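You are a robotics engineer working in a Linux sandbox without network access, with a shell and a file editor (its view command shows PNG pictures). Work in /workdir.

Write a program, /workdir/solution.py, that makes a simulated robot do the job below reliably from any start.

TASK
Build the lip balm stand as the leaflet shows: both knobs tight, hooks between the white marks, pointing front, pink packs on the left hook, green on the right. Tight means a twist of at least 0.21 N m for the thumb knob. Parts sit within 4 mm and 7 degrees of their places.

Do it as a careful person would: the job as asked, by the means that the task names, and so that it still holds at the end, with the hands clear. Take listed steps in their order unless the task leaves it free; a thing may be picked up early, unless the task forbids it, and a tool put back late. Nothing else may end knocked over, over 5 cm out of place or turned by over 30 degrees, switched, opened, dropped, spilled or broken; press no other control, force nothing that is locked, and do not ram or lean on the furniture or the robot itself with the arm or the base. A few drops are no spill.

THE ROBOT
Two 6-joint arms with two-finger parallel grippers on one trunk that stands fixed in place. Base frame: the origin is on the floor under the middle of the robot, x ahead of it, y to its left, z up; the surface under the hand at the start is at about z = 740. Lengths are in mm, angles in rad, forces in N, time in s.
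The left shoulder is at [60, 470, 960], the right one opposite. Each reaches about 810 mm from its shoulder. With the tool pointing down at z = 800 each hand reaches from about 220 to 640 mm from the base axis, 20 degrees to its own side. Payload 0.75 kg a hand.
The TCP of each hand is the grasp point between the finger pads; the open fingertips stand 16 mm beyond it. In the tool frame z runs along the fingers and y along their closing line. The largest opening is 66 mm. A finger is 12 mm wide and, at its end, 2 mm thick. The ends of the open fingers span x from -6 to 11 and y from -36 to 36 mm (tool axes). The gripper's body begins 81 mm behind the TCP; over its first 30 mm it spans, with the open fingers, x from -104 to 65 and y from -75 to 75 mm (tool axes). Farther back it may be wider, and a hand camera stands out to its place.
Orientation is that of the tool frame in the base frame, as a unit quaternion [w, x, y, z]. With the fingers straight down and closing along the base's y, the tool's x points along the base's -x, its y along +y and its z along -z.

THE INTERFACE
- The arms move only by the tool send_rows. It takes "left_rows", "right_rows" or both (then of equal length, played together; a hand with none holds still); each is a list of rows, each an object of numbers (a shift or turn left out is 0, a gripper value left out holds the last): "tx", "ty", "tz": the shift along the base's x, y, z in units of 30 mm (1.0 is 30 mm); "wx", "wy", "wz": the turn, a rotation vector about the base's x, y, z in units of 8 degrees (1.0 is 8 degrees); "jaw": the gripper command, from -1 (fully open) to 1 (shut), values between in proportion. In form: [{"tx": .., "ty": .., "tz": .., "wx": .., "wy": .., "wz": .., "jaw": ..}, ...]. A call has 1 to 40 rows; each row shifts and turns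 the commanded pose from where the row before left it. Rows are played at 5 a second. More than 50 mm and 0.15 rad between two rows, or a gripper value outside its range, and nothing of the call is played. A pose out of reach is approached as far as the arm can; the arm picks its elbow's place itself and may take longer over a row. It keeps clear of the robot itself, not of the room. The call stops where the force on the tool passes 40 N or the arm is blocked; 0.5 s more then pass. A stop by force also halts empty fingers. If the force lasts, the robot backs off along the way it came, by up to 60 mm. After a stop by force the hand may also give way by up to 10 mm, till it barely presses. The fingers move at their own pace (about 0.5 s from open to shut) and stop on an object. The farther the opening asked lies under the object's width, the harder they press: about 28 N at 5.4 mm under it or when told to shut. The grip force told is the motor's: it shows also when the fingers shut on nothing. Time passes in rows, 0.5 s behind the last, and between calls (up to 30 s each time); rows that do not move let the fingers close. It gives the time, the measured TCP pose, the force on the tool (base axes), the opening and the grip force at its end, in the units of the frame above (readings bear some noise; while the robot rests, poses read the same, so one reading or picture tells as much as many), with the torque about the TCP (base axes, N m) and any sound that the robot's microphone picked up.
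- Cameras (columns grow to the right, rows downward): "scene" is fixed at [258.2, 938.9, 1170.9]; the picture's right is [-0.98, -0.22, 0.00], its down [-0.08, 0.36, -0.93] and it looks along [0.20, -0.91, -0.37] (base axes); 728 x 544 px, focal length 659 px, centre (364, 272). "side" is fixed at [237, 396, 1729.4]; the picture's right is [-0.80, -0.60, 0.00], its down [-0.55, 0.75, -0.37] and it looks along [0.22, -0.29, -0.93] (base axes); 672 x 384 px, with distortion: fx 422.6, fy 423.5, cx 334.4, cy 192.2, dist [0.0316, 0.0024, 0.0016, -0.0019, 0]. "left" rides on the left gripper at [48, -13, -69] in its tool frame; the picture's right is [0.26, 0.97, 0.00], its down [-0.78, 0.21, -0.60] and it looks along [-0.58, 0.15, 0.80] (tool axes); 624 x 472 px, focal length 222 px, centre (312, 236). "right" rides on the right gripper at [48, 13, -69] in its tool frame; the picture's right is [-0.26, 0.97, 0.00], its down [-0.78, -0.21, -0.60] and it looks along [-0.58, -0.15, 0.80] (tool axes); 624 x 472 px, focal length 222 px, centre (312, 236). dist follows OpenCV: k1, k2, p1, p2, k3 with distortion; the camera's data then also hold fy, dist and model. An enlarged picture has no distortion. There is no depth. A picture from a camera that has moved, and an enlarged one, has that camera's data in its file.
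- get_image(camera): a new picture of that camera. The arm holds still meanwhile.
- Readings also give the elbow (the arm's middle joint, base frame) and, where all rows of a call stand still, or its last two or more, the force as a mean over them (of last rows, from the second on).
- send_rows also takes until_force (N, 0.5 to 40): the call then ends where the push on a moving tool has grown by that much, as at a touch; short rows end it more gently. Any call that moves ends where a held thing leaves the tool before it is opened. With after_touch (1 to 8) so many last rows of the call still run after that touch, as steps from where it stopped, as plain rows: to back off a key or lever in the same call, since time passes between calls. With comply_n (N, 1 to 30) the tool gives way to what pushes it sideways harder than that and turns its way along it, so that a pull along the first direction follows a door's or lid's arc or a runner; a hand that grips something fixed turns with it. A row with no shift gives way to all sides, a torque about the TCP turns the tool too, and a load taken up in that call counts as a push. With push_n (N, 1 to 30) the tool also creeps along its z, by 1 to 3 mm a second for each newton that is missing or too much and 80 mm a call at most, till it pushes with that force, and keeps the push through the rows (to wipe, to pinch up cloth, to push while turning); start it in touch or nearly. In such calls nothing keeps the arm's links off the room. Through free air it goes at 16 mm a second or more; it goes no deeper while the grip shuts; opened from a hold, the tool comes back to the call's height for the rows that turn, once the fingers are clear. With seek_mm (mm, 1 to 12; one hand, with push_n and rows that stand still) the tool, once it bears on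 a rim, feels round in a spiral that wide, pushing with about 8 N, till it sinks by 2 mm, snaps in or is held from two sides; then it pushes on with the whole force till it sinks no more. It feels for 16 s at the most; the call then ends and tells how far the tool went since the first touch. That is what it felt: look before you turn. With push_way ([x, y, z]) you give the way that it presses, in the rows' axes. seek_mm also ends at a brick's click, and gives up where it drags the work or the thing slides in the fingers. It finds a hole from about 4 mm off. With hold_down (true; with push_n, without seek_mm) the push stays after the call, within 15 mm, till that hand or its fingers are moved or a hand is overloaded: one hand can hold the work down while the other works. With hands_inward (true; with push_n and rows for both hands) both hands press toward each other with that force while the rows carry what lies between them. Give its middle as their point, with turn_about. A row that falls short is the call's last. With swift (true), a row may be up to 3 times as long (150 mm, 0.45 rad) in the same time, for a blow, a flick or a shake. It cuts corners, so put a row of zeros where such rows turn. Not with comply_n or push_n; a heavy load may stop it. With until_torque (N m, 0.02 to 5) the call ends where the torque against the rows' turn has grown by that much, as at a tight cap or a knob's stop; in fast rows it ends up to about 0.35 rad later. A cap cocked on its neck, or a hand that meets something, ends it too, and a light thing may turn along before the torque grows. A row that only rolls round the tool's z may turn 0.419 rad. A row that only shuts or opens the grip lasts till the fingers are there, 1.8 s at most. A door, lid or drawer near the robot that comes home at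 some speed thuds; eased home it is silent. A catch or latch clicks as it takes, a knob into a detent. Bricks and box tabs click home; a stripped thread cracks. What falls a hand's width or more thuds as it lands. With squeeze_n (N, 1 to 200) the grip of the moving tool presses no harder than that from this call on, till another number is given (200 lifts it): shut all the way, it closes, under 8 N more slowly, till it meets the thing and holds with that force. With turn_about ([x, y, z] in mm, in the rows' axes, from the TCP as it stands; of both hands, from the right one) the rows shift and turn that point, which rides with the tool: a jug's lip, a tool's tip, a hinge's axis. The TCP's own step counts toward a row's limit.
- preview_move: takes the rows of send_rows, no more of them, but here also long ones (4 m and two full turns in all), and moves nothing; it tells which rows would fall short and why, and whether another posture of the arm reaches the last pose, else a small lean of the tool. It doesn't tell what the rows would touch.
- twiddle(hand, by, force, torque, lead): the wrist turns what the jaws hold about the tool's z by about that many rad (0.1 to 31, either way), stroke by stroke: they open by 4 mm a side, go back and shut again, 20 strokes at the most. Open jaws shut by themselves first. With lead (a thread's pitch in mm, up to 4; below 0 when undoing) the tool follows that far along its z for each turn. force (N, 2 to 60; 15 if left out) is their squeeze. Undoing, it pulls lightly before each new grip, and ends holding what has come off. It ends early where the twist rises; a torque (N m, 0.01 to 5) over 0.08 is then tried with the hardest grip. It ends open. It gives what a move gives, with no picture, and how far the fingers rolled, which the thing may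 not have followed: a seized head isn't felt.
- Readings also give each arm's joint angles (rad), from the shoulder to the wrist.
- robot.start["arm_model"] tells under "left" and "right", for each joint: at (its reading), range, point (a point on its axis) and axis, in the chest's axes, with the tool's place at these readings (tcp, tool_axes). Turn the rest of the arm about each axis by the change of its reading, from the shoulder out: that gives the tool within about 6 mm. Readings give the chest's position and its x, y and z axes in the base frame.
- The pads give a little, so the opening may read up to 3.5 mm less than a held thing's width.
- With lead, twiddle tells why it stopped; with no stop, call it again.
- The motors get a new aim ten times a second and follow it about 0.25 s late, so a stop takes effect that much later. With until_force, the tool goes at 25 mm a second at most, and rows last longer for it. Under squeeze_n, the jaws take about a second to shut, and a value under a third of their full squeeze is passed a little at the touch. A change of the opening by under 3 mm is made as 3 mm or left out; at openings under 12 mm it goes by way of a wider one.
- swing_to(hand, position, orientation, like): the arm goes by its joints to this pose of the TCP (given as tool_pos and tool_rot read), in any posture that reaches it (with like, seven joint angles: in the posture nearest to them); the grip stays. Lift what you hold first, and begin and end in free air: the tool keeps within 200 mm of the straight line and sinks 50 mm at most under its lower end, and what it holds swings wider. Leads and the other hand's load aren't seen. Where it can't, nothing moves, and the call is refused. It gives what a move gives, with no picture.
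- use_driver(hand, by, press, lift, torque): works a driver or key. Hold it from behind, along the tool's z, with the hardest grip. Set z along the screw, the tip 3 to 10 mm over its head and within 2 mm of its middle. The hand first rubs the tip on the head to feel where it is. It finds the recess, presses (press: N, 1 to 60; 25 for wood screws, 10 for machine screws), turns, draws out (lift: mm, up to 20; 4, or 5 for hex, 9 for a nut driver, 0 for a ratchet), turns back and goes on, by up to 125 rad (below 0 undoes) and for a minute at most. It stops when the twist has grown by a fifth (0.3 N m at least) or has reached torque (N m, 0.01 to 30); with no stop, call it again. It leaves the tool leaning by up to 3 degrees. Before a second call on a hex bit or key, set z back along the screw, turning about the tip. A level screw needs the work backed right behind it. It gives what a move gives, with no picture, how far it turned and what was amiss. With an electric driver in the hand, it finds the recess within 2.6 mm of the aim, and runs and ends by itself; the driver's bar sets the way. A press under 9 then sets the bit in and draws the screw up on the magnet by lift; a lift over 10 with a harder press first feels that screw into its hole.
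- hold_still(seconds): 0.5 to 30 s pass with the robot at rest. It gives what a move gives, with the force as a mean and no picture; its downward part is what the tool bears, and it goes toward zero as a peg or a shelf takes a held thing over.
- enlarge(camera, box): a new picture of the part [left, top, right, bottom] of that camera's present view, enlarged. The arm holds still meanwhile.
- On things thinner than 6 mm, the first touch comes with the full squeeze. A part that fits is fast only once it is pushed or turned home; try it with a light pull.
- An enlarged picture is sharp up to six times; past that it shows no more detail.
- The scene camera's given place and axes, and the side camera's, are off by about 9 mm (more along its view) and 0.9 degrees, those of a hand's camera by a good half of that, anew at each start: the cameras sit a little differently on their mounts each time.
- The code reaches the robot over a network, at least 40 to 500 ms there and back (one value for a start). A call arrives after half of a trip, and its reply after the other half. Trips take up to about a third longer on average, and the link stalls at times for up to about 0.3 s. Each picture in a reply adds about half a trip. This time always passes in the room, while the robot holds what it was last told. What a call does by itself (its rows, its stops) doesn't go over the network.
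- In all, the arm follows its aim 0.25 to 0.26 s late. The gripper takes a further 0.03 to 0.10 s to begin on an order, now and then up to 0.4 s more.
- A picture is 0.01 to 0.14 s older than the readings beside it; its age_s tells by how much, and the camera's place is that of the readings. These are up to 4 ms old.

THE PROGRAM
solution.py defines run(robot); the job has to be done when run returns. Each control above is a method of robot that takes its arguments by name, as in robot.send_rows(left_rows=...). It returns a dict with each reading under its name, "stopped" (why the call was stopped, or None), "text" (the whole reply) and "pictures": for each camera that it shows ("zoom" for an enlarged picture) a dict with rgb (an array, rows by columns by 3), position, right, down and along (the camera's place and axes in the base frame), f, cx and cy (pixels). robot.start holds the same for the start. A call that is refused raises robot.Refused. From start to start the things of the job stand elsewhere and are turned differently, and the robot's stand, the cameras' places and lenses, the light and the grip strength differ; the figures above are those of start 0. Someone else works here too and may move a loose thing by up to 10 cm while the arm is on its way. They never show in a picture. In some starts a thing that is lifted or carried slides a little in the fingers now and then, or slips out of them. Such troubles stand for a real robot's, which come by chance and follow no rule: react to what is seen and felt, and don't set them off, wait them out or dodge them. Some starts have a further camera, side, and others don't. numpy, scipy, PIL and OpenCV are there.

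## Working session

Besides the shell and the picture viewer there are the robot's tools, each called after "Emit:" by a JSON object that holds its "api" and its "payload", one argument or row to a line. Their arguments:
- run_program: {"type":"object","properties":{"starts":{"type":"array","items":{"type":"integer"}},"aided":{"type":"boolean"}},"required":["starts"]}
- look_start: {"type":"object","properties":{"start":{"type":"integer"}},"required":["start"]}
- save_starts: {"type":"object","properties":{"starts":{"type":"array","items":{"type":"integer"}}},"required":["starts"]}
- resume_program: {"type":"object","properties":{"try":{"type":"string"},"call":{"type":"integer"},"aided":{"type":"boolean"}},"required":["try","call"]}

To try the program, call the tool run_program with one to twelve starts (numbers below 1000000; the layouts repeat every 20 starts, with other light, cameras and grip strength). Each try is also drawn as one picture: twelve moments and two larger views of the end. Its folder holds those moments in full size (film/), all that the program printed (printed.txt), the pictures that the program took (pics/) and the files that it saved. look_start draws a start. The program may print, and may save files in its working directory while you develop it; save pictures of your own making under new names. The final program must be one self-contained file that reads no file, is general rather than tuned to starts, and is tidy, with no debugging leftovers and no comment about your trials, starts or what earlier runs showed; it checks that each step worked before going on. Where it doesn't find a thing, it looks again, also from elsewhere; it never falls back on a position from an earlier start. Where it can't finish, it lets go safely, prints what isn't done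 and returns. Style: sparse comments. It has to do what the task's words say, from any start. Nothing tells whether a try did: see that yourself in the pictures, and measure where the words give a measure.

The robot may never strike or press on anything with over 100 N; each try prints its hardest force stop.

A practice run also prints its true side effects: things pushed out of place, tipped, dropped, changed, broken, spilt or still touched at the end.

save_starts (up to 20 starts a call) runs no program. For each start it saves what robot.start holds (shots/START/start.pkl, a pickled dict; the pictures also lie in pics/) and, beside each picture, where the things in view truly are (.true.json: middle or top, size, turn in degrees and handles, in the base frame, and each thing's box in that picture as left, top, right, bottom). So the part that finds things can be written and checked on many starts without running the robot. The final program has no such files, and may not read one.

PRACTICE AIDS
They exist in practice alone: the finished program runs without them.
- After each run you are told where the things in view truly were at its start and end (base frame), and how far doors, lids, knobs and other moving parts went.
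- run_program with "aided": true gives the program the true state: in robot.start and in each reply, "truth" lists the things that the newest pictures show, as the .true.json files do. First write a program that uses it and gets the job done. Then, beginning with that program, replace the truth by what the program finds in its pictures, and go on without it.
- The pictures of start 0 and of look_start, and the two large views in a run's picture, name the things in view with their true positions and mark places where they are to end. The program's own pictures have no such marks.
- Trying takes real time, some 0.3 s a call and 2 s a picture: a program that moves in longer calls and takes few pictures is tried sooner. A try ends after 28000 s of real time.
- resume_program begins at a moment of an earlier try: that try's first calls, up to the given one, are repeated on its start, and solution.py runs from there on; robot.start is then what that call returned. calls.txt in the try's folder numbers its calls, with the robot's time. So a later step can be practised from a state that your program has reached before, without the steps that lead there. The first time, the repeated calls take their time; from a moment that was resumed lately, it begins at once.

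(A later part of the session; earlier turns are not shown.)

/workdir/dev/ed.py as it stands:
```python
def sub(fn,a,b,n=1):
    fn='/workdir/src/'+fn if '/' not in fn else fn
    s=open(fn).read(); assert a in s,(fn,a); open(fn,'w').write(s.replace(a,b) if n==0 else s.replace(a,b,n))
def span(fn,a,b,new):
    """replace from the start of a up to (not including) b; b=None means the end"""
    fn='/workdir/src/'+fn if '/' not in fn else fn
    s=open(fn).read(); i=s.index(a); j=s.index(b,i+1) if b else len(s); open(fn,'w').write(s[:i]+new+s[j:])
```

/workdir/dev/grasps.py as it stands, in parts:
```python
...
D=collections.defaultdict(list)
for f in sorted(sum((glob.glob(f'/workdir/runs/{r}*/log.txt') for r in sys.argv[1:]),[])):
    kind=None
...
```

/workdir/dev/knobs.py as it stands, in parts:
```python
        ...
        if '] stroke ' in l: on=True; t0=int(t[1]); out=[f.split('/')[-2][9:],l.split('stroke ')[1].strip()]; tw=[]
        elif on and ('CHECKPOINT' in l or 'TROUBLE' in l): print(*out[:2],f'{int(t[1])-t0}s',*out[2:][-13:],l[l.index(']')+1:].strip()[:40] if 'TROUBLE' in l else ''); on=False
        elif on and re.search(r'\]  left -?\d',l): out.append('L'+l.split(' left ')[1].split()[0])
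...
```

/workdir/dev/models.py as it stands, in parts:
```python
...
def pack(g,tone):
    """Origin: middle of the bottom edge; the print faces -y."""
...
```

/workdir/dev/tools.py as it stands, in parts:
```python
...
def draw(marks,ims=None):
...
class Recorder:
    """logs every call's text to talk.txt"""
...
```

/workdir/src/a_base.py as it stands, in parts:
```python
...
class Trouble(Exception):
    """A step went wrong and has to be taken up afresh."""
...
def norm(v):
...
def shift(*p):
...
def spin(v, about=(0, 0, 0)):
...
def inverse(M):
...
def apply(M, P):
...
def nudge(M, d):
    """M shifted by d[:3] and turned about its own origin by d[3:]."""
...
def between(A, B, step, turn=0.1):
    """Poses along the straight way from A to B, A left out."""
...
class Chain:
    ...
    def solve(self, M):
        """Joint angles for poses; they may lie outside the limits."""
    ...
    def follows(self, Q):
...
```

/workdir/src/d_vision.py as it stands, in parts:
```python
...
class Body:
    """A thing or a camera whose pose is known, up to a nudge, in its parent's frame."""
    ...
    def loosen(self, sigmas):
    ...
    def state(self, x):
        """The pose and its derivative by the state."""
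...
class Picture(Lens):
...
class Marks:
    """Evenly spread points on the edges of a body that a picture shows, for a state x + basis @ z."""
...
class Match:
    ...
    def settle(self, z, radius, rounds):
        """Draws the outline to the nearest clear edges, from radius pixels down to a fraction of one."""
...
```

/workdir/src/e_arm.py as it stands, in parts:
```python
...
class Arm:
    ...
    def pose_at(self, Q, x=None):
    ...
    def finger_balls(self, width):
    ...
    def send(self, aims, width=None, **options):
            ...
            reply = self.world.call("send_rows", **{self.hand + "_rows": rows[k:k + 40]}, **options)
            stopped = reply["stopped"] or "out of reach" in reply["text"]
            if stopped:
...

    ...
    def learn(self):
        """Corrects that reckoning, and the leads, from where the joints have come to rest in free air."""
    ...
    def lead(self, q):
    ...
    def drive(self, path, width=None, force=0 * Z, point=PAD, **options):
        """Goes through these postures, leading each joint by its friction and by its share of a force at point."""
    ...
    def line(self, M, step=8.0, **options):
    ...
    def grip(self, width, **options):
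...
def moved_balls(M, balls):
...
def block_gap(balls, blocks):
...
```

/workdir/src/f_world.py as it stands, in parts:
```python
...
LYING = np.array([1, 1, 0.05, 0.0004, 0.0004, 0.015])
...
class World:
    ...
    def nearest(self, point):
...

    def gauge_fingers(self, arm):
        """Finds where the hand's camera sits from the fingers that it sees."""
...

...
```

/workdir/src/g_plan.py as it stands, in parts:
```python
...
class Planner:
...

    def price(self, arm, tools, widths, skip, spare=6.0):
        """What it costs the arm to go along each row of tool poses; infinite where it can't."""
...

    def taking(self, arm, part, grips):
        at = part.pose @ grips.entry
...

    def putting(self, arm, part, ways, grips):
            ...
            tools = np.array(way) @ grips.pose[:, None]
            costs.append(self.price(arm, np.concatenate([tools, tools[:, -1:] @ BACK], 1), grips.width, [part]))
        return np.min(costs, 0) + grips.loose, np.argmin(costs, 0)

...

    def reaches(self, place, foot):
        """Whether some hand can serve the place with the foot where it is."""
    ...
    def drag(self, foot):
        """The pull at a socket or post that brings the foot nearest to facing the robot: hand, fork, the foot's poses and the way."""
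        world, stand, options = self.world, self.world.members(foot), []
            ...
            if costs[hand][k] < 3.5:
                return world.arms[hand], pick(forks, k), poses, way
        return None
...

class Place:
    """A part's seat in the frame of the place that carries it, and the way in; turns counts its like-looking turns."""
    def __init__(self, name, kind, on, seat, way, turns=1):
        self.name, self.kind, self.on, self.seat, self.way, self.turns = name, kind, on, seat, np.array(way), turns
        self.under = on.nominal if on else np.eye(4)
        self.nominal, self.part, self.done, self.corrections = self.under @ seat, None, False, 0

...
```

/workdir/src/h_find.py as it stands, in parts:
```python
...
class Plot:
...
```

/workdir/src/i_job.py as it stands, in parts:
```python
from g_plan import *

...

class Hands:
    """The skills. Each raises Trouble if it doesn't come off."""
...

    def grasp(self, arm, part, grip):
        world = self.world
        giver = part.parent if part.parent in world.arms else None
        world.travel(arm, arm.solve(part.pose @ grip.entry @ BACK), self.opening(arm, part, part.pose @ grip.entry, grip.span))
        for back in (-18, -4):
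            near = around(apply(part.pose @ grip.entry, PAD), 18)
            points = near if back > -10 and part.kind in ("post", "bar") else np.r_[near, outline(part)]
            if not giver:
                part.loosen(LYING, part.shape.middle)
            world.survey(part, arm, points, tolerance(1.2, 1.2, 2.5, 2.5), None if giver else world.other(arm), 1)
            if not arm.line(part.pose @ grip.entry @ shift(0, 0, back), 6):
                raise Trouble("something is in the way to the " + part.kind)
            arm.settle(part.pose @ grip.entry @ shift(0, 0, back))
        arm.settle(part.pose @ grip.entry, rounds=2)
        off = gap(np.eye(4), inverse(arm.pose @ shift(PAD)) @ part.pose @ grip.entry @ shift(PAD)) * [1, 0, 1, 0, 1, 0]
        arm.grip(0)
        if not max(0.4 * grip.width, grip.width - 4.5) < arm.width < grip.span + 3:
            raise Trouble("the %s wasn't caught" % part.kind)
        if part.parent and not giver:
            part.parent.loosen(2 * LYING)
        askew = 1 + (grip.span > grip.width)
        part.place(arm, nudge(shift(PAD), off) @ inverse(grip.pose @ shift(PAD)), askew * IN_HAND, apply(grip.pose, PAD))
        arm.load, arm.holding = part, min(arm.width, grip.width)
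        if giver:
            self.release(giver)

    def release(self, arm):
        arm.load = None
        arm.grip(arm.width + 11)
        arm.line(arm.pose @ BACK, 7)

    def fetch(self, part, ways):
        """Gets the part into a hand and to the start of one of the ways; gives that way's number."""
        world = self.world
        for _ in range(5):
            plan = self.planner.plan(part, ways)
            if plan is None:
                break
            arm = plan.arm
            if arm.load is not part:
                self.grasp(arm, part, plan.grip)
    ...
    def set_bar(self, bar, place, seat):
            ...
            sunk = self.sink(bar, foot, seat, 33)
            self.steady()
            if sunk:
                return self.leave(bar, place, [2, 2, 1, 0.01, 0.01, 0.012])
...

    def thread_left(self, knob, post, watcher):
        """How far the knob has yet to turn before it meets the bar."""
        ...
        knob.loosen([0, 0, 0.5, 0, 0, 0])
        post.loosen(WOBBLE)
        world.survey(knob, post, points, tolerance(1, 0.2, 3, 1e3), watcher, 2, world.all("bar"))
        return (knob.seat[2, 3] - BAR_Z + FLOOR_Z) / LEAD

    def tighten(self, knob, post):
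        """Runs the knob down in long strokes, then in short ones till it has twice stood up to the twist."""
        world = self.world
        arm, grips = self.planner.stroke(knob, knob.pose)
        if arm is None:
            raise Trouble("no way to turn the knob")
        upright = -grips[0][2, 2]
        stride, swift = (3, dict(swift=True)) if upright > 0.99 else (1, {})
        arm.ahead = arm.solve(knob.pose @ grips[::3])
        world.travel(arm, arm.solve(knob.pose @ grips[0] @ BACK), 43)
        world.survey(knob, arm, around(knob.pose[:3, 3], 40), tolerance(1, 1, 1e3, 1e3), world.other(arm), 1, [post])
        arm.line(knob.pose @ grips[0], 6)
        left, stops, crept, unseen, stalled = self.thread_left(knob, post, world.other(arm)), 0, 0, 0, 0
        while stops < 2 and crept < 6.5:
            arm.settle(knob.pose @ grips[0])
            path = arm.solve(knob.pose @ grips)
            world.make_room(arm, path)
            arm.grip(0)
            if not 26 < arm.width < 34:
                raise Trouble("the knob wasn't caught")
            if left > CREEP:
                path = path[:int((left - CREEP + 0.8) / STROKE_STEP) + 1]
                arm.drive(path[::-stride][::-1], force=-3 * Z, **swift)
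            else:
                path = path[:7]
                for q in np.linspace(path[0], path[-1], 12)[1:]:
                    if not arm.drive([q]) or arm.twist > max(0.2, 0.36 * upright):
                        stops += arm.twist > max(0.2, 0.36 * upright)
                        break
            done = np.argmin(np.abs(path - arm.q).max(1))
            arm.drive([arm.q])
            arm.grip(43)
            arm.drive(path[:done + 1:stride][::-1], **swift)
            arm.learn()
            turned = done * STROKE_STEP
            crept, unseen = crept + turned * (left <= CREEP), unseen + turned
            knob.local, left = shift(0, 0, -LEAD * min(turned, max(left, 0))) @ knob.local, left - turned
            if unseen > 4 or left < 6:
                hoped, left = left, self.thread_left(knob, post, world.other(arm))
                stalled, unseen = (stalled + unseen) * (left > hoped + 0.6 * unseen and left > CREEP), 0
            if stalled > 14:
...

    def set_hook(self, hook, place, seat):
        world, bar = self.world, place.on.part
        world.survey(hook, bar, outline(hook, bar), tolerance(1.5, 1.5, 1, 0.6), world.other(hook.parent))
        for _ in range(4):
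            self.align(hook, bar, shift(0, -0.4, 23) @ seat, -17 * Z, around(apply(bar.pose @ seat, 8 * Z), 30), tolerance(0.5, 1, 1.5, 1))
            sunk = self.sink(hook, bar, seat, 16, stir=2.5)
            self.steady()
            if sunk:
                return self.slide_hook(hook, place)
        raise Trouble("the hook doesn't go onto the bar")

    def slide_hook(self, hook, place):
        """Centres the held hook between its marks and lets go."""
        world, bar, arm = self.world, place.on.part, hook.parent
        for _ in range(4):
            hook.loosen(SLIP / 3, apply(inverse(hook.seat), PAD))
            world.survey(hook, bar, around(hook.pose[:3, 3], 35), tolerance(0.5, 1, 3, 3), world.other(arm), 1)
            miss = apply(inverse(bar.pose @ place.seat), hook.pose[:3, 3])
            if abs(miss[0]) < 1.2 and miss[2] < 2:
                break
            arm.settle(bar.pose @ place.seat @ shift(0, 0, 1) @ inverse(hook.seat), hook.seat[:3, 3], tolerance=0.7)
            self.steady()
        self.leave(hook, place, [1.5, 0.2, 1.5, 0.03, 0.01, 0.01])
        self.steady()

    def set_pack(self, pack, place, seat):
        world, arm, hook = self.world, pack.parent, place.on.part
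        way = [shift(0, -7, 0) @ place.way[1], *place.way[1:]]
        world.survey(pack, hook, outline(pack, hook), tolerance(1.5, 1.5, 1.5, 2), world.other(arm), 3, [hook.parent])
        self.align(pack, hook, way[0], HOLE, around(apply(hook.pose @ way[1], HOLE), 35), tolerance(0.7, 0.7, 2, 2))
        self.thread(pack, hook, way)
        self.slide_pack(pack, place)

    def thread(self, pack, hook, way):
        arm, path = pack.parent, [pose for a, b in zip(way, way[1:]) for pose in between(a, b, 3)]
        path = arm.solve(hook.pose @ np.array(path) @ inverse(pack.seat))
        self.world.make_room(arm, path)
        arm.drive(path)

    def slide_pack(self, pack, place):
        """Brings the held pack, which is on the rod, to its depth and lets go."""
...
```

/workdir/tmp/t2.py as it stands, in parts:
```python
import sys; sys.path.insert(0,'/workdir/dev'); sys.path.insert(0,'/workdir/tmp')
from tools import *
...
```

```bash
cd /workdir; python3 - <<'E'
import sys; sys.path.insert(0,'/workdir/dev')
from ed import *
f='i_job.py'
span(f,'from g_plan import *','class Hands:','''from h_find import *

# ---------------------------------------------------------------- handling the parts

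CREEP = 2.9
MOST_PULL = GIVE * [7, 9, 7, 2, 2, 0.5]


''')
span(f,'    def grasp(self','    def thread_left','''    def grasp(self, arm, part, grip):
        world = self.world
        giver = part.parent if part.parent in world.arms else None
        world.travel(arm, arm.solve(part.pose @ grip.entry @ BACK), self.opening(arm, part, part.pose @ grip.entry, grip.span))
        for back in (-18, -4):
            near = around(apply(part.pose @ grip.entry, PAD), 18)
            points = near if back > -10 and part.kind in ("post", "bar") else np.r_[near, outline(part)]
            if not part.parent:
                part.loosen(LYING)
            world.survey(part, arm, points, tolerance(1.2, 1.2, 2.5, 2.5), None if giver else world.other(arm), 1)
            if np.isinf(self.planner.price(arm, part.pose @ grip.entry[None, None].repeat(2, 1), np.array([grip.span]), [part], 2, -4)[0]):
                raise Trouble("the %s has shifted" % NAMES[part.kind])
            if not arm.line(part.pose @ grip.entry @ shift(0, 0, back), 6):
                raise Trouble("something is in the way to the " + NAMES[part.kind])
            arm.settle(part.pose @ grip.entry @ shift(0, 0, back))
        for _ in range(2):
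            arm.settle(part.pose @ grip.entry, rounds=2)
            off = gap(np.eye(4), inverse(arm.pose @ shift(PAD)) @ part.pose @ grip.entry @ shift(PAD)) * [1, 0, 1, 0, 1, 0]
            if norm(off[:3]) < 2.8:
                arm.grip(0, squeeze_n=10 if grip.width == BLISTER else 200)
                break
        if not max(0.4 * grip.width, grip.width - 4.5) < arm.width < grip.width + 1.9:
            self.planner.shun(part.kind, grip)
            raise Trouble("the %s wasn't caught" % NAMES[part.kind])
        if part.parent in world.all("block"):
            part.parent.loosen(2 * LYING)
        askew = 1 + (grip.span > grip.width)
        part.place(arm, nudge(shift(PAD), off) @ inverse(grip.pose @ shift(PAD)), askew * IN_HAND, apply(grip.pose, PAD))
        arm.load, arm.hold = part, grip
        if giver:
            self.release(giver)

    def release(self, arm):
        arm.load = None
        arm.grip(arm.width + 11)
        self.world.retreat(arm)

    def check_hold(self, part):
        part.loosen(SLIP / 2)
        self.world.survey(part, part.parent, outline(part), tolerance(1.5, 1.5, 2.5, 2.5), self.world.other(part.parent), 1)

    def lay_down(self, part):
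        """Puts the held part on the table, where it has to be found anew."""
        arm, pose = part.parent, self.planner.berth(part)
        if pose is not None:
            self.world.travel(arm, arm.solve(LIFT @ pose @ inverse(part.seat)))
            arm.line(pose @ inverse(part.seat), 4, until_force=15)
            part.place(None, part.pose, FALLEN)
            self.release(arm)
            self.world.forget(part)

    def fetch(self, part, ways):
        """Gets the part into a hand and to the start of one of the ways; gives that way's number."""
        world, planner, met = self.world, self.planner, 0
        for _ in range(7):
            plan = planner.plan(part, ways)
            if plan is None:
                break
            arm, taker = plan.arm, world.other(plan.arm)
            if arm.load is not part:
                self.grasp(arm, part, plan.grip)
                arm.line(LIFT @ arm.pose, 6)
                self.check_hold(part)
            elif not plan.second:
                way = planner.putting(arm, part, ways, planner.held(part))[1][0]
                world.travel(arm, arm.solve(ways[way][0] @ inverse(part.seat)))
                return way
            else:
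                world.travel(arm, arm.solve(plan.meeting @ plan.grip.pose))
                self.check_hold(part)
                if norm(gap(inverse(plan.grip.pose), part.seat)[3:]) < 8 * DEG:
                    self.grasp(taker, part, plan.second)
                    self.check_hold(part)
        if part.parent in world.arms:
            self.lay_down(part)
        raise Trouble("no way to handle the " + NAMES[part.kind])

    def align(self, part, target, seat, point, points, tolerances, also=()):
        """Brings the held part to a pose in the target's frame, checked by sight."""
        world, arm = self.world, part.parent
        for look in range(3):
            world.survey(part, target, points, tolerances, world.other(arm), 1 if look else 3, also)
            miss = gap(part.pose @ shift(point), target.pose @ seat @ shift(point))
            if norm(miss[:3]) < 2.5 and norm(miss[3:]) < 1.2 * DEG and look:
                return
            tool = target.pose @ seat @ inverse(part.seat)
            if np.isinf(self.planner.price(arm, np.array([[tool, tool]]), np.array([arm.width]), [part], 0, -4)[0]):
                raise Trouble("the %s has shifted in the fingers" % NAMES[part.kind])
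            arm.settle(tool, apply(part.seat, point))

    def height(self, part, target, seat):
        return apply(inverse(target.pose @ seat), part.pose[:3, 3])[2]

    def sink(self, part, target, seat, rim, stir):
        """Lowers the held part past a rim that lies this high over its seat, stirring if it catches there."""
        arm = part.parent

        def tool(*offset):
            return target.pose @ seat @ shift(*offset) @ inverse(part.seat)

        arm.line(tool(0, 0, rim - 6), 2)
        for radius in (stir, 1.8 * stir, None):
            if self.height(part, target, seat) < rim - 3.5:
                return arm.line(tool(0, 0, -2), 3)
            if radius:
                ring = [tool(radius * np.cos(a), radius * np.sin(a), rim - 3) for a in np.linspace(0, 4 * np.pi, 17)]
                arm.drive(arm.solve(np.array(ring + [tool(0, 0, rim - 6)])), force=-4 * Z, point=part.seat[:3, 3])
        return False

    def insert(self, part, target, seat, rim, point, points, tolerances, also=(), stir=1.1):
        """Lowers the held part to its seat and sees that it has got there."""
        world, arm = self.world, part.parent
        for _ in range(6):
            self.align(part, target, shift(0, 0, rim + 5) @ seat, point, points, tolerances, also)
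            sunk = self.sink(part, target, seat, rim, stir)
            self.steady()
            part.loosen(SLIP / 2)
            if sunk:
                world.survey(part, target, np.r_[points, outline(part)], tolerance(1.2, 1, 3, 5), world.other(arm), 2, also)
                miss = apply(inverse(target.pose @ seat), part.pose[:3, 3])
                if miss[2] < 3 and norm(miss[:2]) < 6:
                    return
            arm.line(shift(0, 0, max(3, rim + 6 - self.height(part, target, seat))) @ arm.pose, 3)
        raise Trouble("the %s doesn't go into its place" % NAMES[part.kind])

    def leave(self, part, place, rise=0.0):
        """Lets go of a part that now rests at its place."""
        arm, place.part = part.parent, part
        part.place(place.on.part, shift(0, 0, rise) @ place.seat, place.fit.sigmas, place.fit.pivot)
        self.release(arm)
        self.steady()

    def steady(self):
        """The stand's top has some play and its foot slides, so they may lie elsewhere after a touch."""
        for foot in self.world.all("foot"):
            foot.loosen(LYING / 4)
            for body in self.world.all("post", "bar"):
                if body.parent is foot:
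                    body.loosen([0, 0, 0, 0.008, 0.008, 0.005] if body.kind == "post" else [1.5, 1.5, 0.1, 0.008, 0.002, 0.008])

    def set_post(self, post, place, seat):
        world, foot = self.world, place.on.part
        mouth = apply(foot.pose @ seat, 36 * Z)
        world.survey(post, foot, np.r_[outline(post), around(mouth, 20)], tolerance(1.5, 1.5, 0.7, 2), world.other(post.parent))
        self.insert(post, foot, seat, 36, 0 * Z, around(mouth + 8 * Z, 24), tolerance(0.6, 1, 1, 1.5))
        self.leave(post, place)

    def set_bar(self, bar, place, seat):
        world, foot, posts = self.world, place.on.part, self.world.all("post")
        studs = np.concatenate([around(apply(post.pose, 224 * Z), 25) for post in posts])
        world.survey(bar, foot, np.r_[studs, outline(bar)], tolerance(1, 1.5, 1, 1), world.other(bar.parent), 3, posts)
        self.insert(bar, foot, seat, 33, 0 * Z, studs, tolerance(0.6, 1, 1, 0.4), posts)
        self.leave(bar, place)

    def set_knob(self, knob, place, seat):
        post = place.on.part
        top = around(apply(post.pose, 224 * Z), 28)
        self.insert(knob, post, shift(0, 0, 7.9) @ seat, 6, 0 * Z, top, tolerance(0.5, 1, 2, 1e3), self.world.all("bar"))
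        self.leave(knob, place, 7.9)

''')
sub(f,'''        post.loosen(WOBBLE)
''','''        self.steady()
''')
span(f,'    def tighten(self','    def set_hook','''    def tighten(self, knob, post):
        """Runs the knob down in long strokes, then in short ones till it has stood up to the twist more than once."""
        world = self.world
        arm, grips = self.planner.stroke(knob, knob.pose)
        if arm is None:
            raise Trouble("no way to turn the knob")
        stride, swift = (3, dict(swift=True)) if grips[0][2, 2] < -0.99 else (1, {})
        arm.ahead = arm.solve(knob.pose @ grips[::3])
        world.travel(arm, arm.solve(knob.pose @ grips[0] @ BACK), 43)
        world.survey(knob, arm, around(knob.pose[:3, 3], 40), tolerance(1, 1, 1e3, 1e3), world.other(arm), 1, [post])
        arm.line(knob.pose @ grips[0], 6)
        left, firm, crept, unseen, stalled = self.thread_left(knob, post, world.other(arm)), 0, 0, 0, 0
        while firm < 3 and crept < 9:
            arm.settle(knob.pose @ grips[0])
            path = arm.solve(knob.pose @ grips)
            world.make_room(arm, path)
            arm.grip(0, squeeze_n=200)
            if not 26 < arm.width < 34:
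                raise Trouble("the knob wasn't caught")
            if left > CREEP:
                path = path[:int((left - CREEP + 0.8) / STROKE_STEP) + 1]
                arm.drive(path[::-stride][::-1], force=-3 * Z, **swift)
            else:
                path, twist = path[:7], 0
                for q in np.linspace(path[0], path[-1], 12)[1:]:
                    if twist < 0.42:
                        arm.drive([q])
                        twist = max(twist, arm.twist)
                firm += 1.5 if twist >= 0.42 else twist > -0.3 * grips[0][2, 2]
            done = np.argmin(np.abs(path - arm.q).max(1))
            arm.drive([arm.q])
            arm.grip(43)
            arm.drive(path[:done + 1:stride][::-1], **swift)
            arm.learn()
            turned = done * STROKE_STEP
            crept, unseen = crept + max(turned, 0.5) * (left <= CREEP), unseen + max(turned, 0.5)
            knob.local, left = shift(0, 0, -LEAD * min(turned, max(left, 0))) @ knob.local, left - turned
            if unseen > 4 or left < 6:
                hoped, left = left, self.thread_left(knob, post, world.other(arm))
                stalled, unseen = (stalled + unseen) * (left > hoped + 0.6 * unseen and left > CREEP), 0
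            if stalled > 14:
                raise Trouble("the knob doesn't run down")
        arm.ahead = []
        world.retreat(arm)

''')
span(f,'    def set_hook(self',None,'''    def set_hook(self, hook, place, seat):
        world, bar = self.world, place.on.part
        world.survey(hook, bar, outline(hook, bar), tolerance(1.5, 1.5, 1, 0.6), world.other(hook.parent))
        saddle = around(apply(bar.pose @ seat, 8 * Z), 30)
        self.insert(hook, bar, shift(0, -0.4, 0) @ seat, 17, -17 * Z, saddle, tolerance(0.5, 1, 1.5, 1), stir=1.5)
        self.slide_hook(hook, place)

    def slide_hook(self, hook, place):
        """Centres the held hook between its marks and lets go."""
        world, bar, arm = self.world, place.on.part, hook.parent
        for _ in range(4):
            hook.loosen(SLIP / 3)
            world.survey(hook, bar, around(hook.pose[:3, 3], 35), tolerance(0.5, 1, 3, 3), world.other(arm), 1)
            miss = gap(place.seat, inverse(bar.pose) @ hook.pose)
            if (np.abs(miss) > [40, 4, 7, 0.25, 0.25, 0.2]).any():
                raise Trouble("the hook doesn't sit on the bar")
            if abs(miss[0]) < 1.2 and miss[2] < 2:
                break
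            arm.settle(shift(bar.pose[:3, :3] @ (miss[:3] * [-1, 0, -1] + Z)) @ arm.pose, hook.seat[:3, 3], tolerance=0.7)
            self.steady()
        self.leave(hook, place)

    def set_pack(self, pack, place, seat):
        world, arm, hook = self.world, pack.parent, place.on.part
        way = [shift(0, -7, 0) @ place.way[1], *place.way[1:]]
        world.survey(pack, hook, outline(pack, hook), tolerance(1.5, 1.5, 1.5, 2), world.other(arm), 3, [hook.parent])
        self.align(pack, hook, way[0], HOLE, around(apply(hook.pose @ way[1], HOLE), 35), tolerance(0.7, 0.7, 2, 2))
        path = arm.solve(hook.pose @ np.array([pose for a, b in zip(way, way[1:]) for pose in between(a, b, 3)]) @ inverse(pack.seat))
        world.make_room(arm, path)
        arm.drive(path)
        self.slide_pack(pack, place, 12)

    def slide_pack(self, pack, place, reach=45):
        """Brings the held pack, which is on the rod, to its depth and lets go."""
        world, arm, hook = self.world, pack.parent, place.on.part
        goal = shift(0, 0, 1.5) @ place.seat
        for look in range(4):
            pack.loosen(SLIP / (3 if look else 1))
            self.steady()
            world.survey(pack, hook, outline(pack, hook), tolerance(0.8, 1, 2, 2), world.other(arm), 1, [hook.parent])
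            miss = gap(goal @ shift(HOLE), inverse(hook.pose) @ pack.pose @ shift(HOLE))
            if (np.abs(miss) > [7, reach, 8, 0.3, 0.4, 0.5]).any():
                raise Trouble("the pack isn't on the rod")
            if (np.abs(miss) < [2, 1.2, 2.5, 0.06, 0.08, 0.045]).all():
                break
            arm.settle(hook.pose @ goal @ inverse(pack.seat), apply(pack.seat, HOLE), tolerance=0.8)
        self.leave(pack, place)

    def drag(self, foot, arm, grip, poses):
        """Draws the foot along by a socket or post that lies loosely between the fingers."""
        world, fork, socket = self.world, grip.pose, apply(grip.pose, PAD)
        world.travel(arm, arm.solve(foot.pose @ fork @ BACK), grip.width + 12)
        world.survey(foot, arm, around(apply(foot.pose, socket), 60), tolerance(2, 2, 3, 3), world.other(arm), 1)
        poses = foot.pose @ inverse(poses[0]) @ poses
        arm.settle(poses[0] @ fork, tolerance=2)
        arm.grip(grip.width)
        path, pull, k = arm.solve(poses @ fork), np.zeros(6), 1
        world.make_room(arm, path)
        # The joints are soft, so the command creeps ahead till the foot comes along.
        for _ in range(4 * len(path)):
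            if k < len(path) and arm.drive([path[k] + pull] * 2):
                pull = np.clip(pull + 0.7 * (path[k] - arm.q), -MOST_PULL, MOST_PULL)
                k += norm(apply(arm.pose, PAD) - apply(poses[k], socket)) < 7
            else:
                break
        here = arm.q
        arm.drive([here + share * (arm.chain.solve(arm.aim) - arm.lead(here)) for share in (0.75, 0.5, 0.25, 0, 0)])
        arm.grip(grip.width + 12)
        reached = poses[np.argmin(norm(apply(poses, socket) - apply(arm.pose_at(here), PAD)))]
        foot.place(None, reached, LYING * [6, 6, 1, 1, 1, 8], socket)
        self.steady()
        world.retreat(arm)
        world.survey(foot, arm, outline(foot), tolerance(2, 2, 2, 1), world.other(arm), 2)
''')
sub(f,"world, planner, met = self.world, self.planner, 0","world, planner = self.world, self.planner")
f='g_plan.py'
span(f,'    def price(self','    def taking','''    def price(self, arm, tools, widths, skip, spare=6.0, least=0.8):
        """What it costs the arm to go along each row of tool poses; infinite where it has less than the least room."""
        Q = arm.solve(tools)
        slack = arm.chain.slack(Q).min(1) + 0.085 * (least < 0)
        smooth = np.abs(np.diff(Q, axis=1)).max((1, 2)) < 0.9
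        cost, blocks = np.full(len(tools), np.inf), self.world.blocks(skip)
        body = self.world.clearance(arm, None, skip, alone=True, load=False)
        for width in set(widths):
            k = np.flatnonzero((slack > 0.05) & smooth & (widths == width))
            if len(k):
                fingers = block_gap(moved_balls(tools[k], arm.finger_balls(width + spare)), blocks).min(1)
                k, fingers = k[fingers > least], fingers[fingers > least]
            if len(k):
                room = body(Q[k].reshape(-1, 6)).reshape(len(k), -1).min(1)
                cost[k] = np.where(room > least, 8 / (np.abs(room) + 3) + 1.5 / (np.abs(fingers) + 0.5) + 0.12 / slack[k], np.inf)
        return cost

    def allows(self, arm, tool, width, part):
        """Whether a pose that sight has corrected is still about possible."""
        return np.isfinite(self.price(arm, np.array([[tool, tool]]), np.array([width]), self.world.members(part), 0, -4)[0])

''')
sub(f,"return world.arms[hand], pick(forks, k), poses, way","return world.arms[hand], pick(forks, k), poses")
sub(f,"hand, fork, the foot's poses and the way.","hand, fork and the foot's poses.")
sub(f,'class Place:','''Fit = namedtuple("Fit", "pivot sigmas limits")
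Fit.__doc__ = "How a part sits: about which of its points, how exactly as a rule, and how far off it may be."
HUNG = Fit(HOLE, [1.5, 2, 0.7, 0.05, 0.03, 0.06], [3.5, 2.8, 3, 10 * DEG, 6 * DEG, 5.5 * DEG])
FITS = dict(post=Fit(20 * Z, [0.3, 0.3, 1, 0.012, 0.012, 0.02], [3, 3, 3.5, 0.07, 0.07, 0.2]),
            bar=Fit(0 * Z, [2, 2, 1, 0.01, 0.01, 0.012], [8, 8, 3.5, 0.1, 0.04, 0.1]),
            knob=Fit(0 * Z, [0.3, 0.3, 1.5, 0.01, 0.01, 0.001], None),
            hook=Fit(0 * Z, [1.5, 0.2, 1.5, 0.03, 0.01, 0.01], [2.6, 3, 3, 0.1, 0.1, 0.1]), pink=HUNG, green=HUNG)


class Place:''')
sub(f,"        self.under = on.nominal if on else np.eye(4)\n","        self.under, self.fit = on.nominal if on else np.eye(4), FITS.get(kind)\n")
f='i_job.py'
sub(f,"if np.isinf(self.planner.price(arm, part.pose @ grip.entry[None, None].repeat(2, 1), np.array([grip.span]), [part], 2, -4)[0]):","if not self.planner.allows(arm, part.pose @ grip.entry, grip.span, part):")
sub(f,"if np.isinf(self.planner.price(arm, np.array([[tool, tool]]), np.array([arm.width]), [part], 0, -4)[0]):","if not self.planner.allows(arm, tool, arm.width, part):")
E
cat > src/j_main.py <<'E'
from i_job import *

# ---------------------------------------------------------------- the job

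ATTEMPTS = 8


class Job:
    def __init__(self, robot):
        self.world = World(robot)
        self.hands, self.finder = Hands(self.world), Finder(self.world)
        self.planner = self.hands.planner
        self.base, self.steps = leaflet_steps()
        self.places = sum(self.steps, [])
        self.base.part = next(body for body in self.world.lost if body.kind == "foot")
        self.reviewed = False

    def spares(self, kind):
        """The parts of this kind that aren't mounted; one that is in a hand comes alone."""
        loose = [part for part in self.world.all(kind) if not any(place.part is part for place in self.places)]
        return [part for part in loose if part.parent in self.world.arms] or loose

    def cost(self, part, place):
        plan = self.planner.plan(part, place.ways(self.base.part.pose))
        return plan.cost if plan else 40

    def choose(self, places):
        """The price of the place to fill next, its part and the place, with an eye on the step's other place."""
        loads, options = [arm.load for arm in self.world.arms if arm.load], []
        for place in places:
            for part in self.spares(place.kind):
                price, kept = self.cost(part, place), (part.parent, part.local)
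                total = price - 100 * (part in loads)
                part.parent, part.local, place.part = self.base.part, place.nominal, part
                for other in places:
                    if other is not place and not loads:
                        total += 0.9 * min([self.cost(spare, other) for spare in self.spares(other.kind)], default=0)
                (part.parent, part.local), place.part = kept, None
                options.append((total, price, part, place))
        return min(options, key=lambda option: option[0])[1:]

    def draw_foot(self):
        """Draws the foot toward where the hands get at it best; False if that can't be done."""
        pull = None if any(arm.load for arm in self.world.arms) else self.planner.drag(self.base.part)
        if pull:
            self.hands.drag(self.base.part, *pull)
        return bool(pull)

    def mount(self, part, place):
        hands, self.reviewed = self.hands, False
        seat = place.seat @ place.turn(hands.fetch(part, place.ways(self.base.part.pose)))
        skill = dict(post=hands.set_post, bar=hands.set_bar, knob=hands.set_knob, hook=hands.set_hook).get(place.kind, hands.set_pack)
        skill(part, place, seat)

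    def misfit(self, place):
        """Looks how far a mounted part is from its seat."""
        world, part, support, pivot = self.world, place.part, place.on.part, place.fit.pivot
        part.loosen(np.divide(place.fit.sigmas, 2))
        world.survey(part, support, np.r_[outline(part), around(apply(part.pose, pivot), 30)], tolerance(0.9, 0.9, 2, 2.5),
                     world.nearest(part.pose[:3, 3]), 2, [support.parent] * bool(support.parent))
        return gap(place.seat @ shift(pivot), part.seat @ shift(pivot))

    def finish(self, place):
        """Tightens, or checks and corrects, a part that has been put in its place."""
        if place.kind == "knob":
            self.hands.tighten(place.part, place.on.part)
        elif (np.abs(self.misfit(place)) > place.fit.limits).any():
            place.corrections += 1
            if place.corrections <= 4 and self.correct(place):
                return
            print("The %s may sit amiss." % place.name)
        place.done = True

    def correct(self, place):
        """Slides a hook or a pack to its place; a post or the bar is left to be taken up again."""
        part = place.part
        if place.kind in ("post", "bar"):
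            place.part = None
            return True
        plan = self.planner.shifting(part, place.on.part.pose @ place.seat)
        if plan:
            self.reviewed = False
            self.hands.grasp(plan.arm, part, plan.grip)
            place.part = None
            (self.hands.slide_hook if place.kind == "hook" else self.hands.slide_pack)(part, place)
        return bool(plan)

    def advance(self):
        """Does the next thing that the leaflet asks for; at the end it checks the hooks and packs once more."""
        step = next((step for step in self.steps if not all(place.done for place in step)), None)
        if step is None:
            for place in sum(self.steps[3:], []):
                place.done, self.reviewed = False, True
            return
        waiting = [place for place in step if not place.done]
        begun = [place for place in waiting if place.part]
        if begun:
            return self.finish(begun[0])
        ahead = waiting + (self.steps[4] if step is self.steps[3] else [])
        if not all(self.planner.reaches(place, self.base.part) for place in ahead) and self.draw_foot():
            return
        price, part, place = self.choose(waiting)
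        if price < 40 or not self.draw_foot():
            self.mount(part, place)

    def withdraw(self, arm):
        """Frees the hand from whatever it was doing."""
        world, part, arm.ahead = self.world, arm.load, []
        if not part:
            if world.clearance(arm, arm.width)(arm.q[None])[0] < 15:
                arm.grip(min(66, max(arm.width + 8, 14)))
                world.retreat(arm)
            return
        for place in self.places:
            if place.kind == part.kind and not place.part and place.on.part in world.things:
                corners = place.on.part.pose @ place.way
                way = np.array([pose[:3, 3] for a, b in zip(corners, corners[1:]) for pose in between(a, b, 4)])
                k = np.argmin(norm(way - part.pose[:3, 3]))
                if k and norm(way[k] - part.pose[:3, 3]) < 30:
                    path = arm.solve(np.array([shift(point - way[k]) @ arm.pose for point in way[k::-1]]))
                    if arm.chain.follows(path):
                        world.make_room(arm, path)
                        arm.drive(path)
                    return

    def recover(self, trouble):
        """Gets the hands clear and finds again what has gone missing."""
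        world, near = self.world, None
        body = trouble.body if isinstance(trouble, Missing) and trouble.body in world.things else None
        for arm in world.arms:
            self.withdraw(arm)
        if body and body.parent in world.arms:
            if not self.hands.find_in_hand(body):
                self.hands.lay_down(body)
        elif body:
            world.forget(body)
        for place in self.places:
            if place.part not in world.things:
                place.part, place.done = None, False
        for lost in [lost for lost in world.lost if lost.local is not None]:
            near = apply(lost.pose, lost.shape.middle)
            for place in self.places:
                if place.kind == lost.kind and not place.part and place.on.part in world.things and lost in world.lost:
                    if norm(gap(place.on.part.pose @ place.seat, lost.pose)[:3]) < 90 and self.finder.probe(
                            lost, place.on.part, place.seat, np.add(place.fit.sigmas, place.fit.stray), place.fit.pivot):
                        place.part = lost
        self.finder.take_stock(near)

    def let_go(self):
        """Leaves both hands empty and clear of the work, as far as that can be done."""
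        for arm in sorted(self.world.arms, key=lambda arm: bool(arm.load)) * 2:
            try:
                self.withdraw(arm)
                if arm.load:
                    self.hands.lay_down(arm.load)
                self.world.park(arm)
            except Trouble as trouble:
                print("While withdrawing:", trouble)

    def run(self):
        best, failures, trouble = 0, 0, Trouble()
        for arm in self.world.arms:
            self.world.gauge_fingers(arm)
        while failures < ATTEMPTS and not (self.reviewed and all(place.done for place in self.places)):
            try:
                if trouble:
                    self.recover(trouble)
                trouble = None
                self.advance()
            except Trouble as new:
                print("Trying again:", new)
                trouble, failures = new, failures + 1
            if sum(place.done for place in self.places) > best:
                best, failures = best + 1, 0
        self.let_go()
        undone = [place.name for place in self.places if not place.done]
        print("Not done: " + ", ".join(undone) if undone else "The stand is built.")


def run(robot):
    Job(robot).run()
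E
python3 - <<'E'
import sys; sys.path.insert(0,'/workdir/dev')
from ed import *
f='g_plan.py'
span(f,'Fit = namedtuple','class Place:','''Fit = namedtuple("Fit", "pivot sigmas stray limits")
Fit.__doc__ = "How a part sits: about which of its points, how exactly as a rule and after a mishap, and how far off it may be."
HUNG = Fit(HOLE, [1.5, 2, 0.7, 0.05, 0.03, 0.06], [0, 8, 0, 0.03, 0.03, 0.1], [3.5, 2.8, 3, 10 * DEG, 6 * DEG, 5.5 * DEG])
FITS = dict(post=Fit(20 * Z, [0.3, 0.3, 1, 0.012, 0.012, 0.02], [0, 0, 5, 0, 0, 0], [3, 3, 3.5, 0.07, 0.07, 0.2]),
            bar=Fit(0 * Z, [2, 2, 1, 0.01, 0.01, 0.012], [0, 0, 6, 0, 0.05, 0], [8, 8, 3.5, 0.1, 0.04, 0.1]),
            knob=Fit(0 * Z, [0.3, 0.3, 1.5, 0.01, 0.01, 0.001], [0, 0, 3, 0, 0, 0], None),
            hook=Fit(0 * Z, [1.5, 0.2, 1.5, 0.03, 0.01, 0.01], [6, 0, 1, 0, 0, 0], [2.6, 3, 3, 0.1, 0.1, 0.1]),
            pink=HUNG, green=HUNG)


''')
sub(f,'''    def reaches(self, place, foot):''','''    def shifting(self, part, goal):
        """The hand and the grip for sliding a mounted part to a pose near by; None if there is none."""
        grips, skip = self.grips[part.kind], self.world.members(part)
        here, there = part.pose @ grips.pose, goal @ grips.pose
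        tools = np.stack([here @ BACK, here @ shift(0, 0, -20), here, there, there @ BACK], 1)
        costs = np.array([self.price(arm, tools, grips.width, skip[:1]) for arm in self.world.arms]) + grips.cost + grips.loose
        hand, k = np.unravel_index(costs.argmin(), costs.shape)
        return Plan(costs[hand, k], self.world.arms[hand], pick(grips, k)) if np.isfinite(costs[hand, k]) else None

    def reaches(self, place, foot):''')
sub(f,"grips, skip = self.grips[part.kind], self.world.members(part)\n","grips = self.grips[part.kind]\n")
sub(f,"grips.width, skip[:1])","grips.width, [part])")
sub('i_job.py','''    def lay_down(self, part):''','''    def find_in_hand(self, part):
        """Looks for a held part that has slid or swung far in the fingers."""
        world, arm, seat = self.world, part.parent, part.seat
        for swing in np.array([0, 25, -25, 50, -50, 80, -80]) * DEG:
            part.place(arm, spin(swing * Y, PAD) @ seat, 2.5 * SLIP, apply(inverse(seat), PAD))
            try:
                world.survey(part, arm, outline(part), tolerance(1.5, 1.5, 2.5, 2.5), world.other(arm), 1 + (swing == 0))
                return True
            except Missing:
                part.place(arm, seat, SLIP, apply(inverse(seat), PAD))
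        return False

    def lay_down(self, part):''')
E
cat > dev/run.py <<'E'
"""dev wrapper: logging, overlays, checkpoints"""
from tools import *
import tools,traceback,functools,f_world,d_vision,e_arm,i_job,h_find,copy,zlib
LOG=open('log.txt','w'); os.makedirs('dbg',exist_ok=True); S=dict(rec=None,pic=0,t=0,base=0); T0=time.process_time(); SERVO=[]
def log(*a): print(f"[{S['rec'].n if S['rec'] else 0} t{S['t']:.0f} c{time.process_time()-T0:.0f}]",*a,file=LOG,flush=True)
def wrapm(cls,name,after):
    f=getattr(cls,name)
    @functools.wraps(f)
    def g(s,*a,**k):
        r=f(s,*a,**k); after(s,r,*a,**k); return r
    setattr(cls,name,g)
def before(cls,name,pre):
    f=getattr(cls,name)
    @functools.wraps(f)
    def g(s,*a,**k): pre(s,*a,**k); return f(s,*a,**k)
    setattr(cls,name,g)
def _call(w,r,name,**k):
    S['t']=r.get('time',S['t'])
    if r.get('stopped') or 'out of reach' in r['text']: log('STOP',name,r.get('stopped'),r['text'][-200:].replace('\n',' ') if not r.get('stopped') else '')
    for l in r['text'].split('\n'):
        if 'sound' in l or 'heard' in l: log('SOUND',l)
wrapm(World,'call',_call)
def _snap(w,p,camera,*a,**k):
    S['pic']+=1; p.number=S['pic']; p.im=p.rgb[...,::-1].copy(); cv2.imwrite(f'dbg/{p.number}.jpg',p.im); p.truth=S['rec'].truth; p.call=S['rec'].n
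    if S.get('snaps',True):
        r=w.robot; w.robot=None; P=w.belief.P; w.belief.P=P.astype(np.float32)
        pickle.dump(dict(world=w,camera=camera,f=p.f,cx=p.centre[0]+.5,cy=p.centre[1]+.5,call=p.call,truth=p.truth,points=a[0] if a else None),open(f'dbg/{p.number}.pkl','wb')); w.robot=r; w.belief.P=P
wrapm(World,'snap',_snap)
def _run(m,r,*a,**k):
    p,b=m.pairs[0]
    if not hasattr(p,'number') or m.count<14 or sys._getframe(2).f_code.co_name=='rate': return
    x=m.belief.x+m.basis@m.z; rel=lambda x:inverse(p.camera.state(x)[0])@b.state(x)[0]@shift(b.shape.middle)
    log(f'  pic{p.number} {p.camera.name} x{p.f/p.camera.lens.f:.1f} {b.kind} q{m.quality:.2f} n{m.count} z{norm(m.z):.1f} d{mm(gap(rel(m.belief.x),rel(x)))}')
wrapm(Match,'run',_run)
def _accept(m,r):
    p=m.pairs[0][0]
    if hasattr(p,'number'): draw(m.marks,{id(p):p.im}); cv2.imwrite(f'dbg/{p.number}.jpg',p.im)
wrapm(Match,'accept',_accept)
def _fit(w,r,p,b):
    if r is False and hasattr(p,'number'):
        draw([Marks(p,b,w.cover(b,w.belief.x),w.belief.x,np.zeros((len(w.belief.x),0)))],{id(p):p.im}); cv2.imwrite(f'dbg/{p.number}.jpg',p.im); log('  NOTSEEN',b.kind,'pic',p.number)
wrapm(World,'fit',_fit)
wrapm(Arm,'settle',lambda a,r,M,point=PAD,*x,**k:log(' settle',a.hand,mm(gap(M@shift(point),a.pose@shift(point)))))
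wrapm(Arm,'grip',lambda a,r,w,**k:log(' grip',a.hand,round(w,1),'->',a.width))
wrapm(World,'travel',lambda w,r,a,goal,*x,**k:log(' travel',a.hand,a.pose[:3,3].round(),'err',mm(gap(a.pose_at(goal),a.pose))))
wrapm(World,'shy',lambda w,r,a:log('SHY',a.hand))
def terr(b,T):
    c=[np.array(t['centre']) for t in T or [] if t['name']==TN[b.kind]]
    if not c: return None
    k=apply(b.pose,b.shape.corners); e=np.array([apply(b.pose,b.shape.middle)-v for v in c]); return e[norm(e).argmin()]
def _survey(w,r,a,b,points,tol,*x,**k):
    J=w.doubt(a,b,points.mean(0),np.ones(6)); s=''
    if S['rec'].truth:
        ea=terr(a,S['rec'].truth); eb=None if b in w.arms else terr(b,S['rec'].truth)
        if ea is not None: s=f' abs{ea.round(1)}'+(f' rel{(ea-eb).round(1)}' if eb is not None else '')
    log(' survey',a.kind,'sigma',mm(np.sqrt(np.diag(J@w.belief.P@J.T)))+s)
wrapm(World,'survey',_survey)
def _plan(p,r,part,ways):
    f=lambda g:f"at{apply(g.pose,PAD).round()} z{g.entry[:3,2].round(1)} y{g.entry[:3,1].round(1)}"
    if sys._getframe(2).f_code.co_name!='cost': log('plan',part.kind,None if r is None else f'{r.cost:.1f} {r.arm.hand} {f(r.grip)}'+(f' -> {f(r.second)} H{r.meeting[:3,3].round()}' if r.second else ''))
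wrapm(Planner,'plan',_plan); wrapm(Planner,'shifting',_plan)
def where(M): return f'{M[:3,3].round(1)} {np.degrees(np.arctan2(M[1,0],M[0,0])):.1f}'
wrapm(Planner,'drag',lambda p,r,foot:log('DRAG',where(foot.pose),r and (r[0].hand,apply(r[1].pose,PAD).round(),r[1].pose[:3,2].round(1),where(r[2][-1]))))
wrapm(Hands,'drag',lambda h,r,foot,*a:log('DRAGGED',where(foot.pose)))
wrapm(Hands,'find_in_hand',lambda h,r,part:log('INHAND',r))
before(Hands,'lay_down',lambda h,part:log('LAYDOWN',part.kind))
wrapm(Job,'choose',lambda j,r,places:log('PLACE',r[2].name,round(r[0],1)))
wrapm(Job,'misfit',lambda j,r,place:log('MISFIT',place.name,mm(r)))
wrapm(Job,'correct',lambda j,r,place:log('CORRECT',place.name,r))
wrapm(Finder,'probe',lambda f,r,body,parent,*a:log('PROBE',body.kind,'on',parent.kind,r))
before(Finder,'scan',lambda f,c,kinds,fallen:log('SCAN',c.round(),[b.kind for b in f.world.lost if b.kind in kinds]))
def _rate(f,r,p,b,pose,s):
    if r[0]>.3: log(f'   rate pic{p.number} {b.kind} q{r[0]:.2f}',apply(r[1],b.shape.middle).round(),r[1][:3,2].round(1),r[1][:3,0].round(1))
wrapm(Finder,'rate',_rate)
def _spot(f,r,plot,b,fallen):
    if r: e=terr(b,S['rec'].truth); log('FOUND',b.kind,where(b.pose),None if e is None else e.round(1))
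wrapm(Finder,'spot',_spot)
def _recover(j,t):
    if t.__traceback__: log('TROUBLE',t,'|',' < '.join(f.name for f in traceback.extract_tb(t.__traceback__)[::-1] if f.name not in('g','run')))
before(Job,'recover',_recover)
def _advance(j):
    n=sum(p.done for p in j.places)
    if n>S.get('n',-1): S['n']=n; save(j,n)
    if n>=S.get('until',99): raise SystemExit
before(Job,'advance',_advance)
wrapm(Hands,'sink',lambda j,r,part,target,seat,*a,**k:log(' sink',r,mm(gap(target.pose@seat,part.pose))))
wrapm(Hands,'insert',lambda j,r,part,target,seat,*a,**k:log(' inserted',part.kind,mm(gap(target.pose@seat,part.pose))))
wrapm(Hands,'thread_left',lambda j,r,*a:log(f' left {r:.1f} twist',[round(a.twist,2) for a in j.world.arms]))
wrapm(Planner,'stroke',lambda p,r,*a:sys._getframe(2).f_code.co_name=='tighten' and log('stroke',r[0] and (r[0].hand,len(r[1]),r[1][0][:3,2].round(2))))
wrapm(Arm,'drive',lambda a,r,path,*x,**k:len(path)==1 and abs(a.twist)>.25 and log(f'   twist {a.twist:.2f} w{a.width}'))
def save(job,tag):
    w=job.world; r=w.robot; w.robot=None; h,pl=job.hands,job.planner; job.hands=job.planner=None
    pickle.dump((job,S['rec'].n),open(f'ck_{tag}.pkl','wb')); w.robot=r; job.hands,job.planner=h,pl; log('CHECKPOINT',tag,'call',S['rec'].n)
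def load(robot,path):
    job,n=pickle.load(open('/workdir/runs/'+path,'rb')); S['rec']=job.world.robot=Recorder(robot); S['rec'].n=n; job.hands=Hands(job.world); job.planner=job.hands.planner
    job.world.gauge_fingers=lambda arm:None; World.__getstate__=lambda w:{k:v for k,v in vars(w).items() if k!='gauge_fingers'}
    for p in job.places: p.fit=FITS[p.kind]
    return job
def new(robot):
    S['rec']=Recorder(robot); return Job(S['rec'])
def guarded(f):
    def run(robot):
        try: f(robot)
        except SystemExit: pass
        except Exception: log(traceback.format_exc()); print(traceback.format_exc()[-400:])
        log('END')
    return run
E
cat >> dev/tools.py <<'E'
def mm(d): return '['+' '.join(f'{v:.1f}' for v in d[:3])+' | '+' '.join(f'{v/DEG:.1f}' for v in d[3:])+']'
TN=dict(foot='stand foot',bar='cross bar',knob='thumb knob',block='parts block',rack='pump rack',post='square post',hook='display hook',pink='lip balm pack',green='lip balm pack')
def _get(b): return {k:v for k,v in vars(b).items() if k!='shape'}
def _set(b,d): vars(b).update(d); b.shape=SHAPES.get(b.kind)
Body.__getstate__=_get; Body.__setstate__=_set
def snapshot(run,n):
    """the world before picture n of a run, and the picture"""
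    import glob
    d=glob.glob(f'/workdir/runs/{run}')[0]; s=pickle.load(open(f'{d}/dbg/{n}.pkl','rb')); w=s['world']; P=w.belief.P.astype(float); w.belief.P=(P+P.T)/2
    s['rgb']=cv2.imread(glob.glob(f"{d}/pics/{s['call']:03d}_*.png")[0])[...,::-1].copy(); return w,Picture(s,s['camera']),s
E
cat > solution.py <<'E'
import sys; sys.path.insert(0,'/workdir/dev')
from run import *
S['until']=0
@guarded
def run(robot):
    new(robot).run()
E
cat > tmp/t3.py <<'E'
import sys; sys.path.insert(0,'/workdir/dev'); sys.path.insert(0,'/workdir/tmp')
from tools import *
from lay import load
class R:
    Refused=KeyError
for i in map(int,sys.argv[1:]):
    r=R(); r.start=pickle.load(open(f'shots/{i}/start.pkl','rb')); w=World(r); F=Finder(w); T=load(i)
    for arm,c in zip(w.arms,([450,250,740],[400,-100,740])):
        p=Picture(r.start['pictures'][arm.hand],arm.camera); w.snap=lambda *a,**k:p; t0=time.time(); out=[]
        for b in list(w.lost):
            if b.kind in('hook','pink','green'): continue
            if F.spot(Plot(w,p,np.array(c,float)),b,False):
                e=min([norm(apply(b.pose,b.shape.middle)-t['centre']) for t in T if t['name']==TN[b.kind]] or [-1]); out.append(f'{b.kind}:{e:.0f}')
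        print(i,arm.hand,out,f'{time.time()-t0:.1f}s')
E
export OMP_NUM_THREADS=1; python3 tmp/t3.py 0 4 13
```

```text
0 left ['foot:10', 'bar:7', 'knob:11', 'knob:11'] 3.5s
0 right ['block:-1'] 2.1s
4 left ['foot:11', 'bar:10', 'post:8', 'post:112'] 3.0s
4 right ['block:24'] 1.5s
13 left ['foot:6', 'bar:3', 'post:8', 'post:308'] 3.0sTraceback (most recent call last):
  File "/workdir/tmp/t3.py", line 12, in <module>
    if F.spot(Plot(w,p,np.array(c,float)),b,False):
       ~~~~~~^^^^^^^^^^^^^^^^^^^^^^^^^^^^^^^^^^^^^
  File "/workdir/src/h_find.py", line 103, in spot
    quality, pose, _ = max((self.rate(picture, body, pose, sigmas) for (_, pose), k in zip(rated, near) if k), key=lambda r: r[0])
                       ~~~^^^^^^^^^^^^^^^^^^^^^^^^^^^^^^^^^^^^^^^^^^^^^^^^^^^^^^^^^^^^^^^^^^^^^^^^^^^^^^^^^^^^^^^^^^^^^^^^^^^^^^^^
ValueError: max() iterable argument is empty
```

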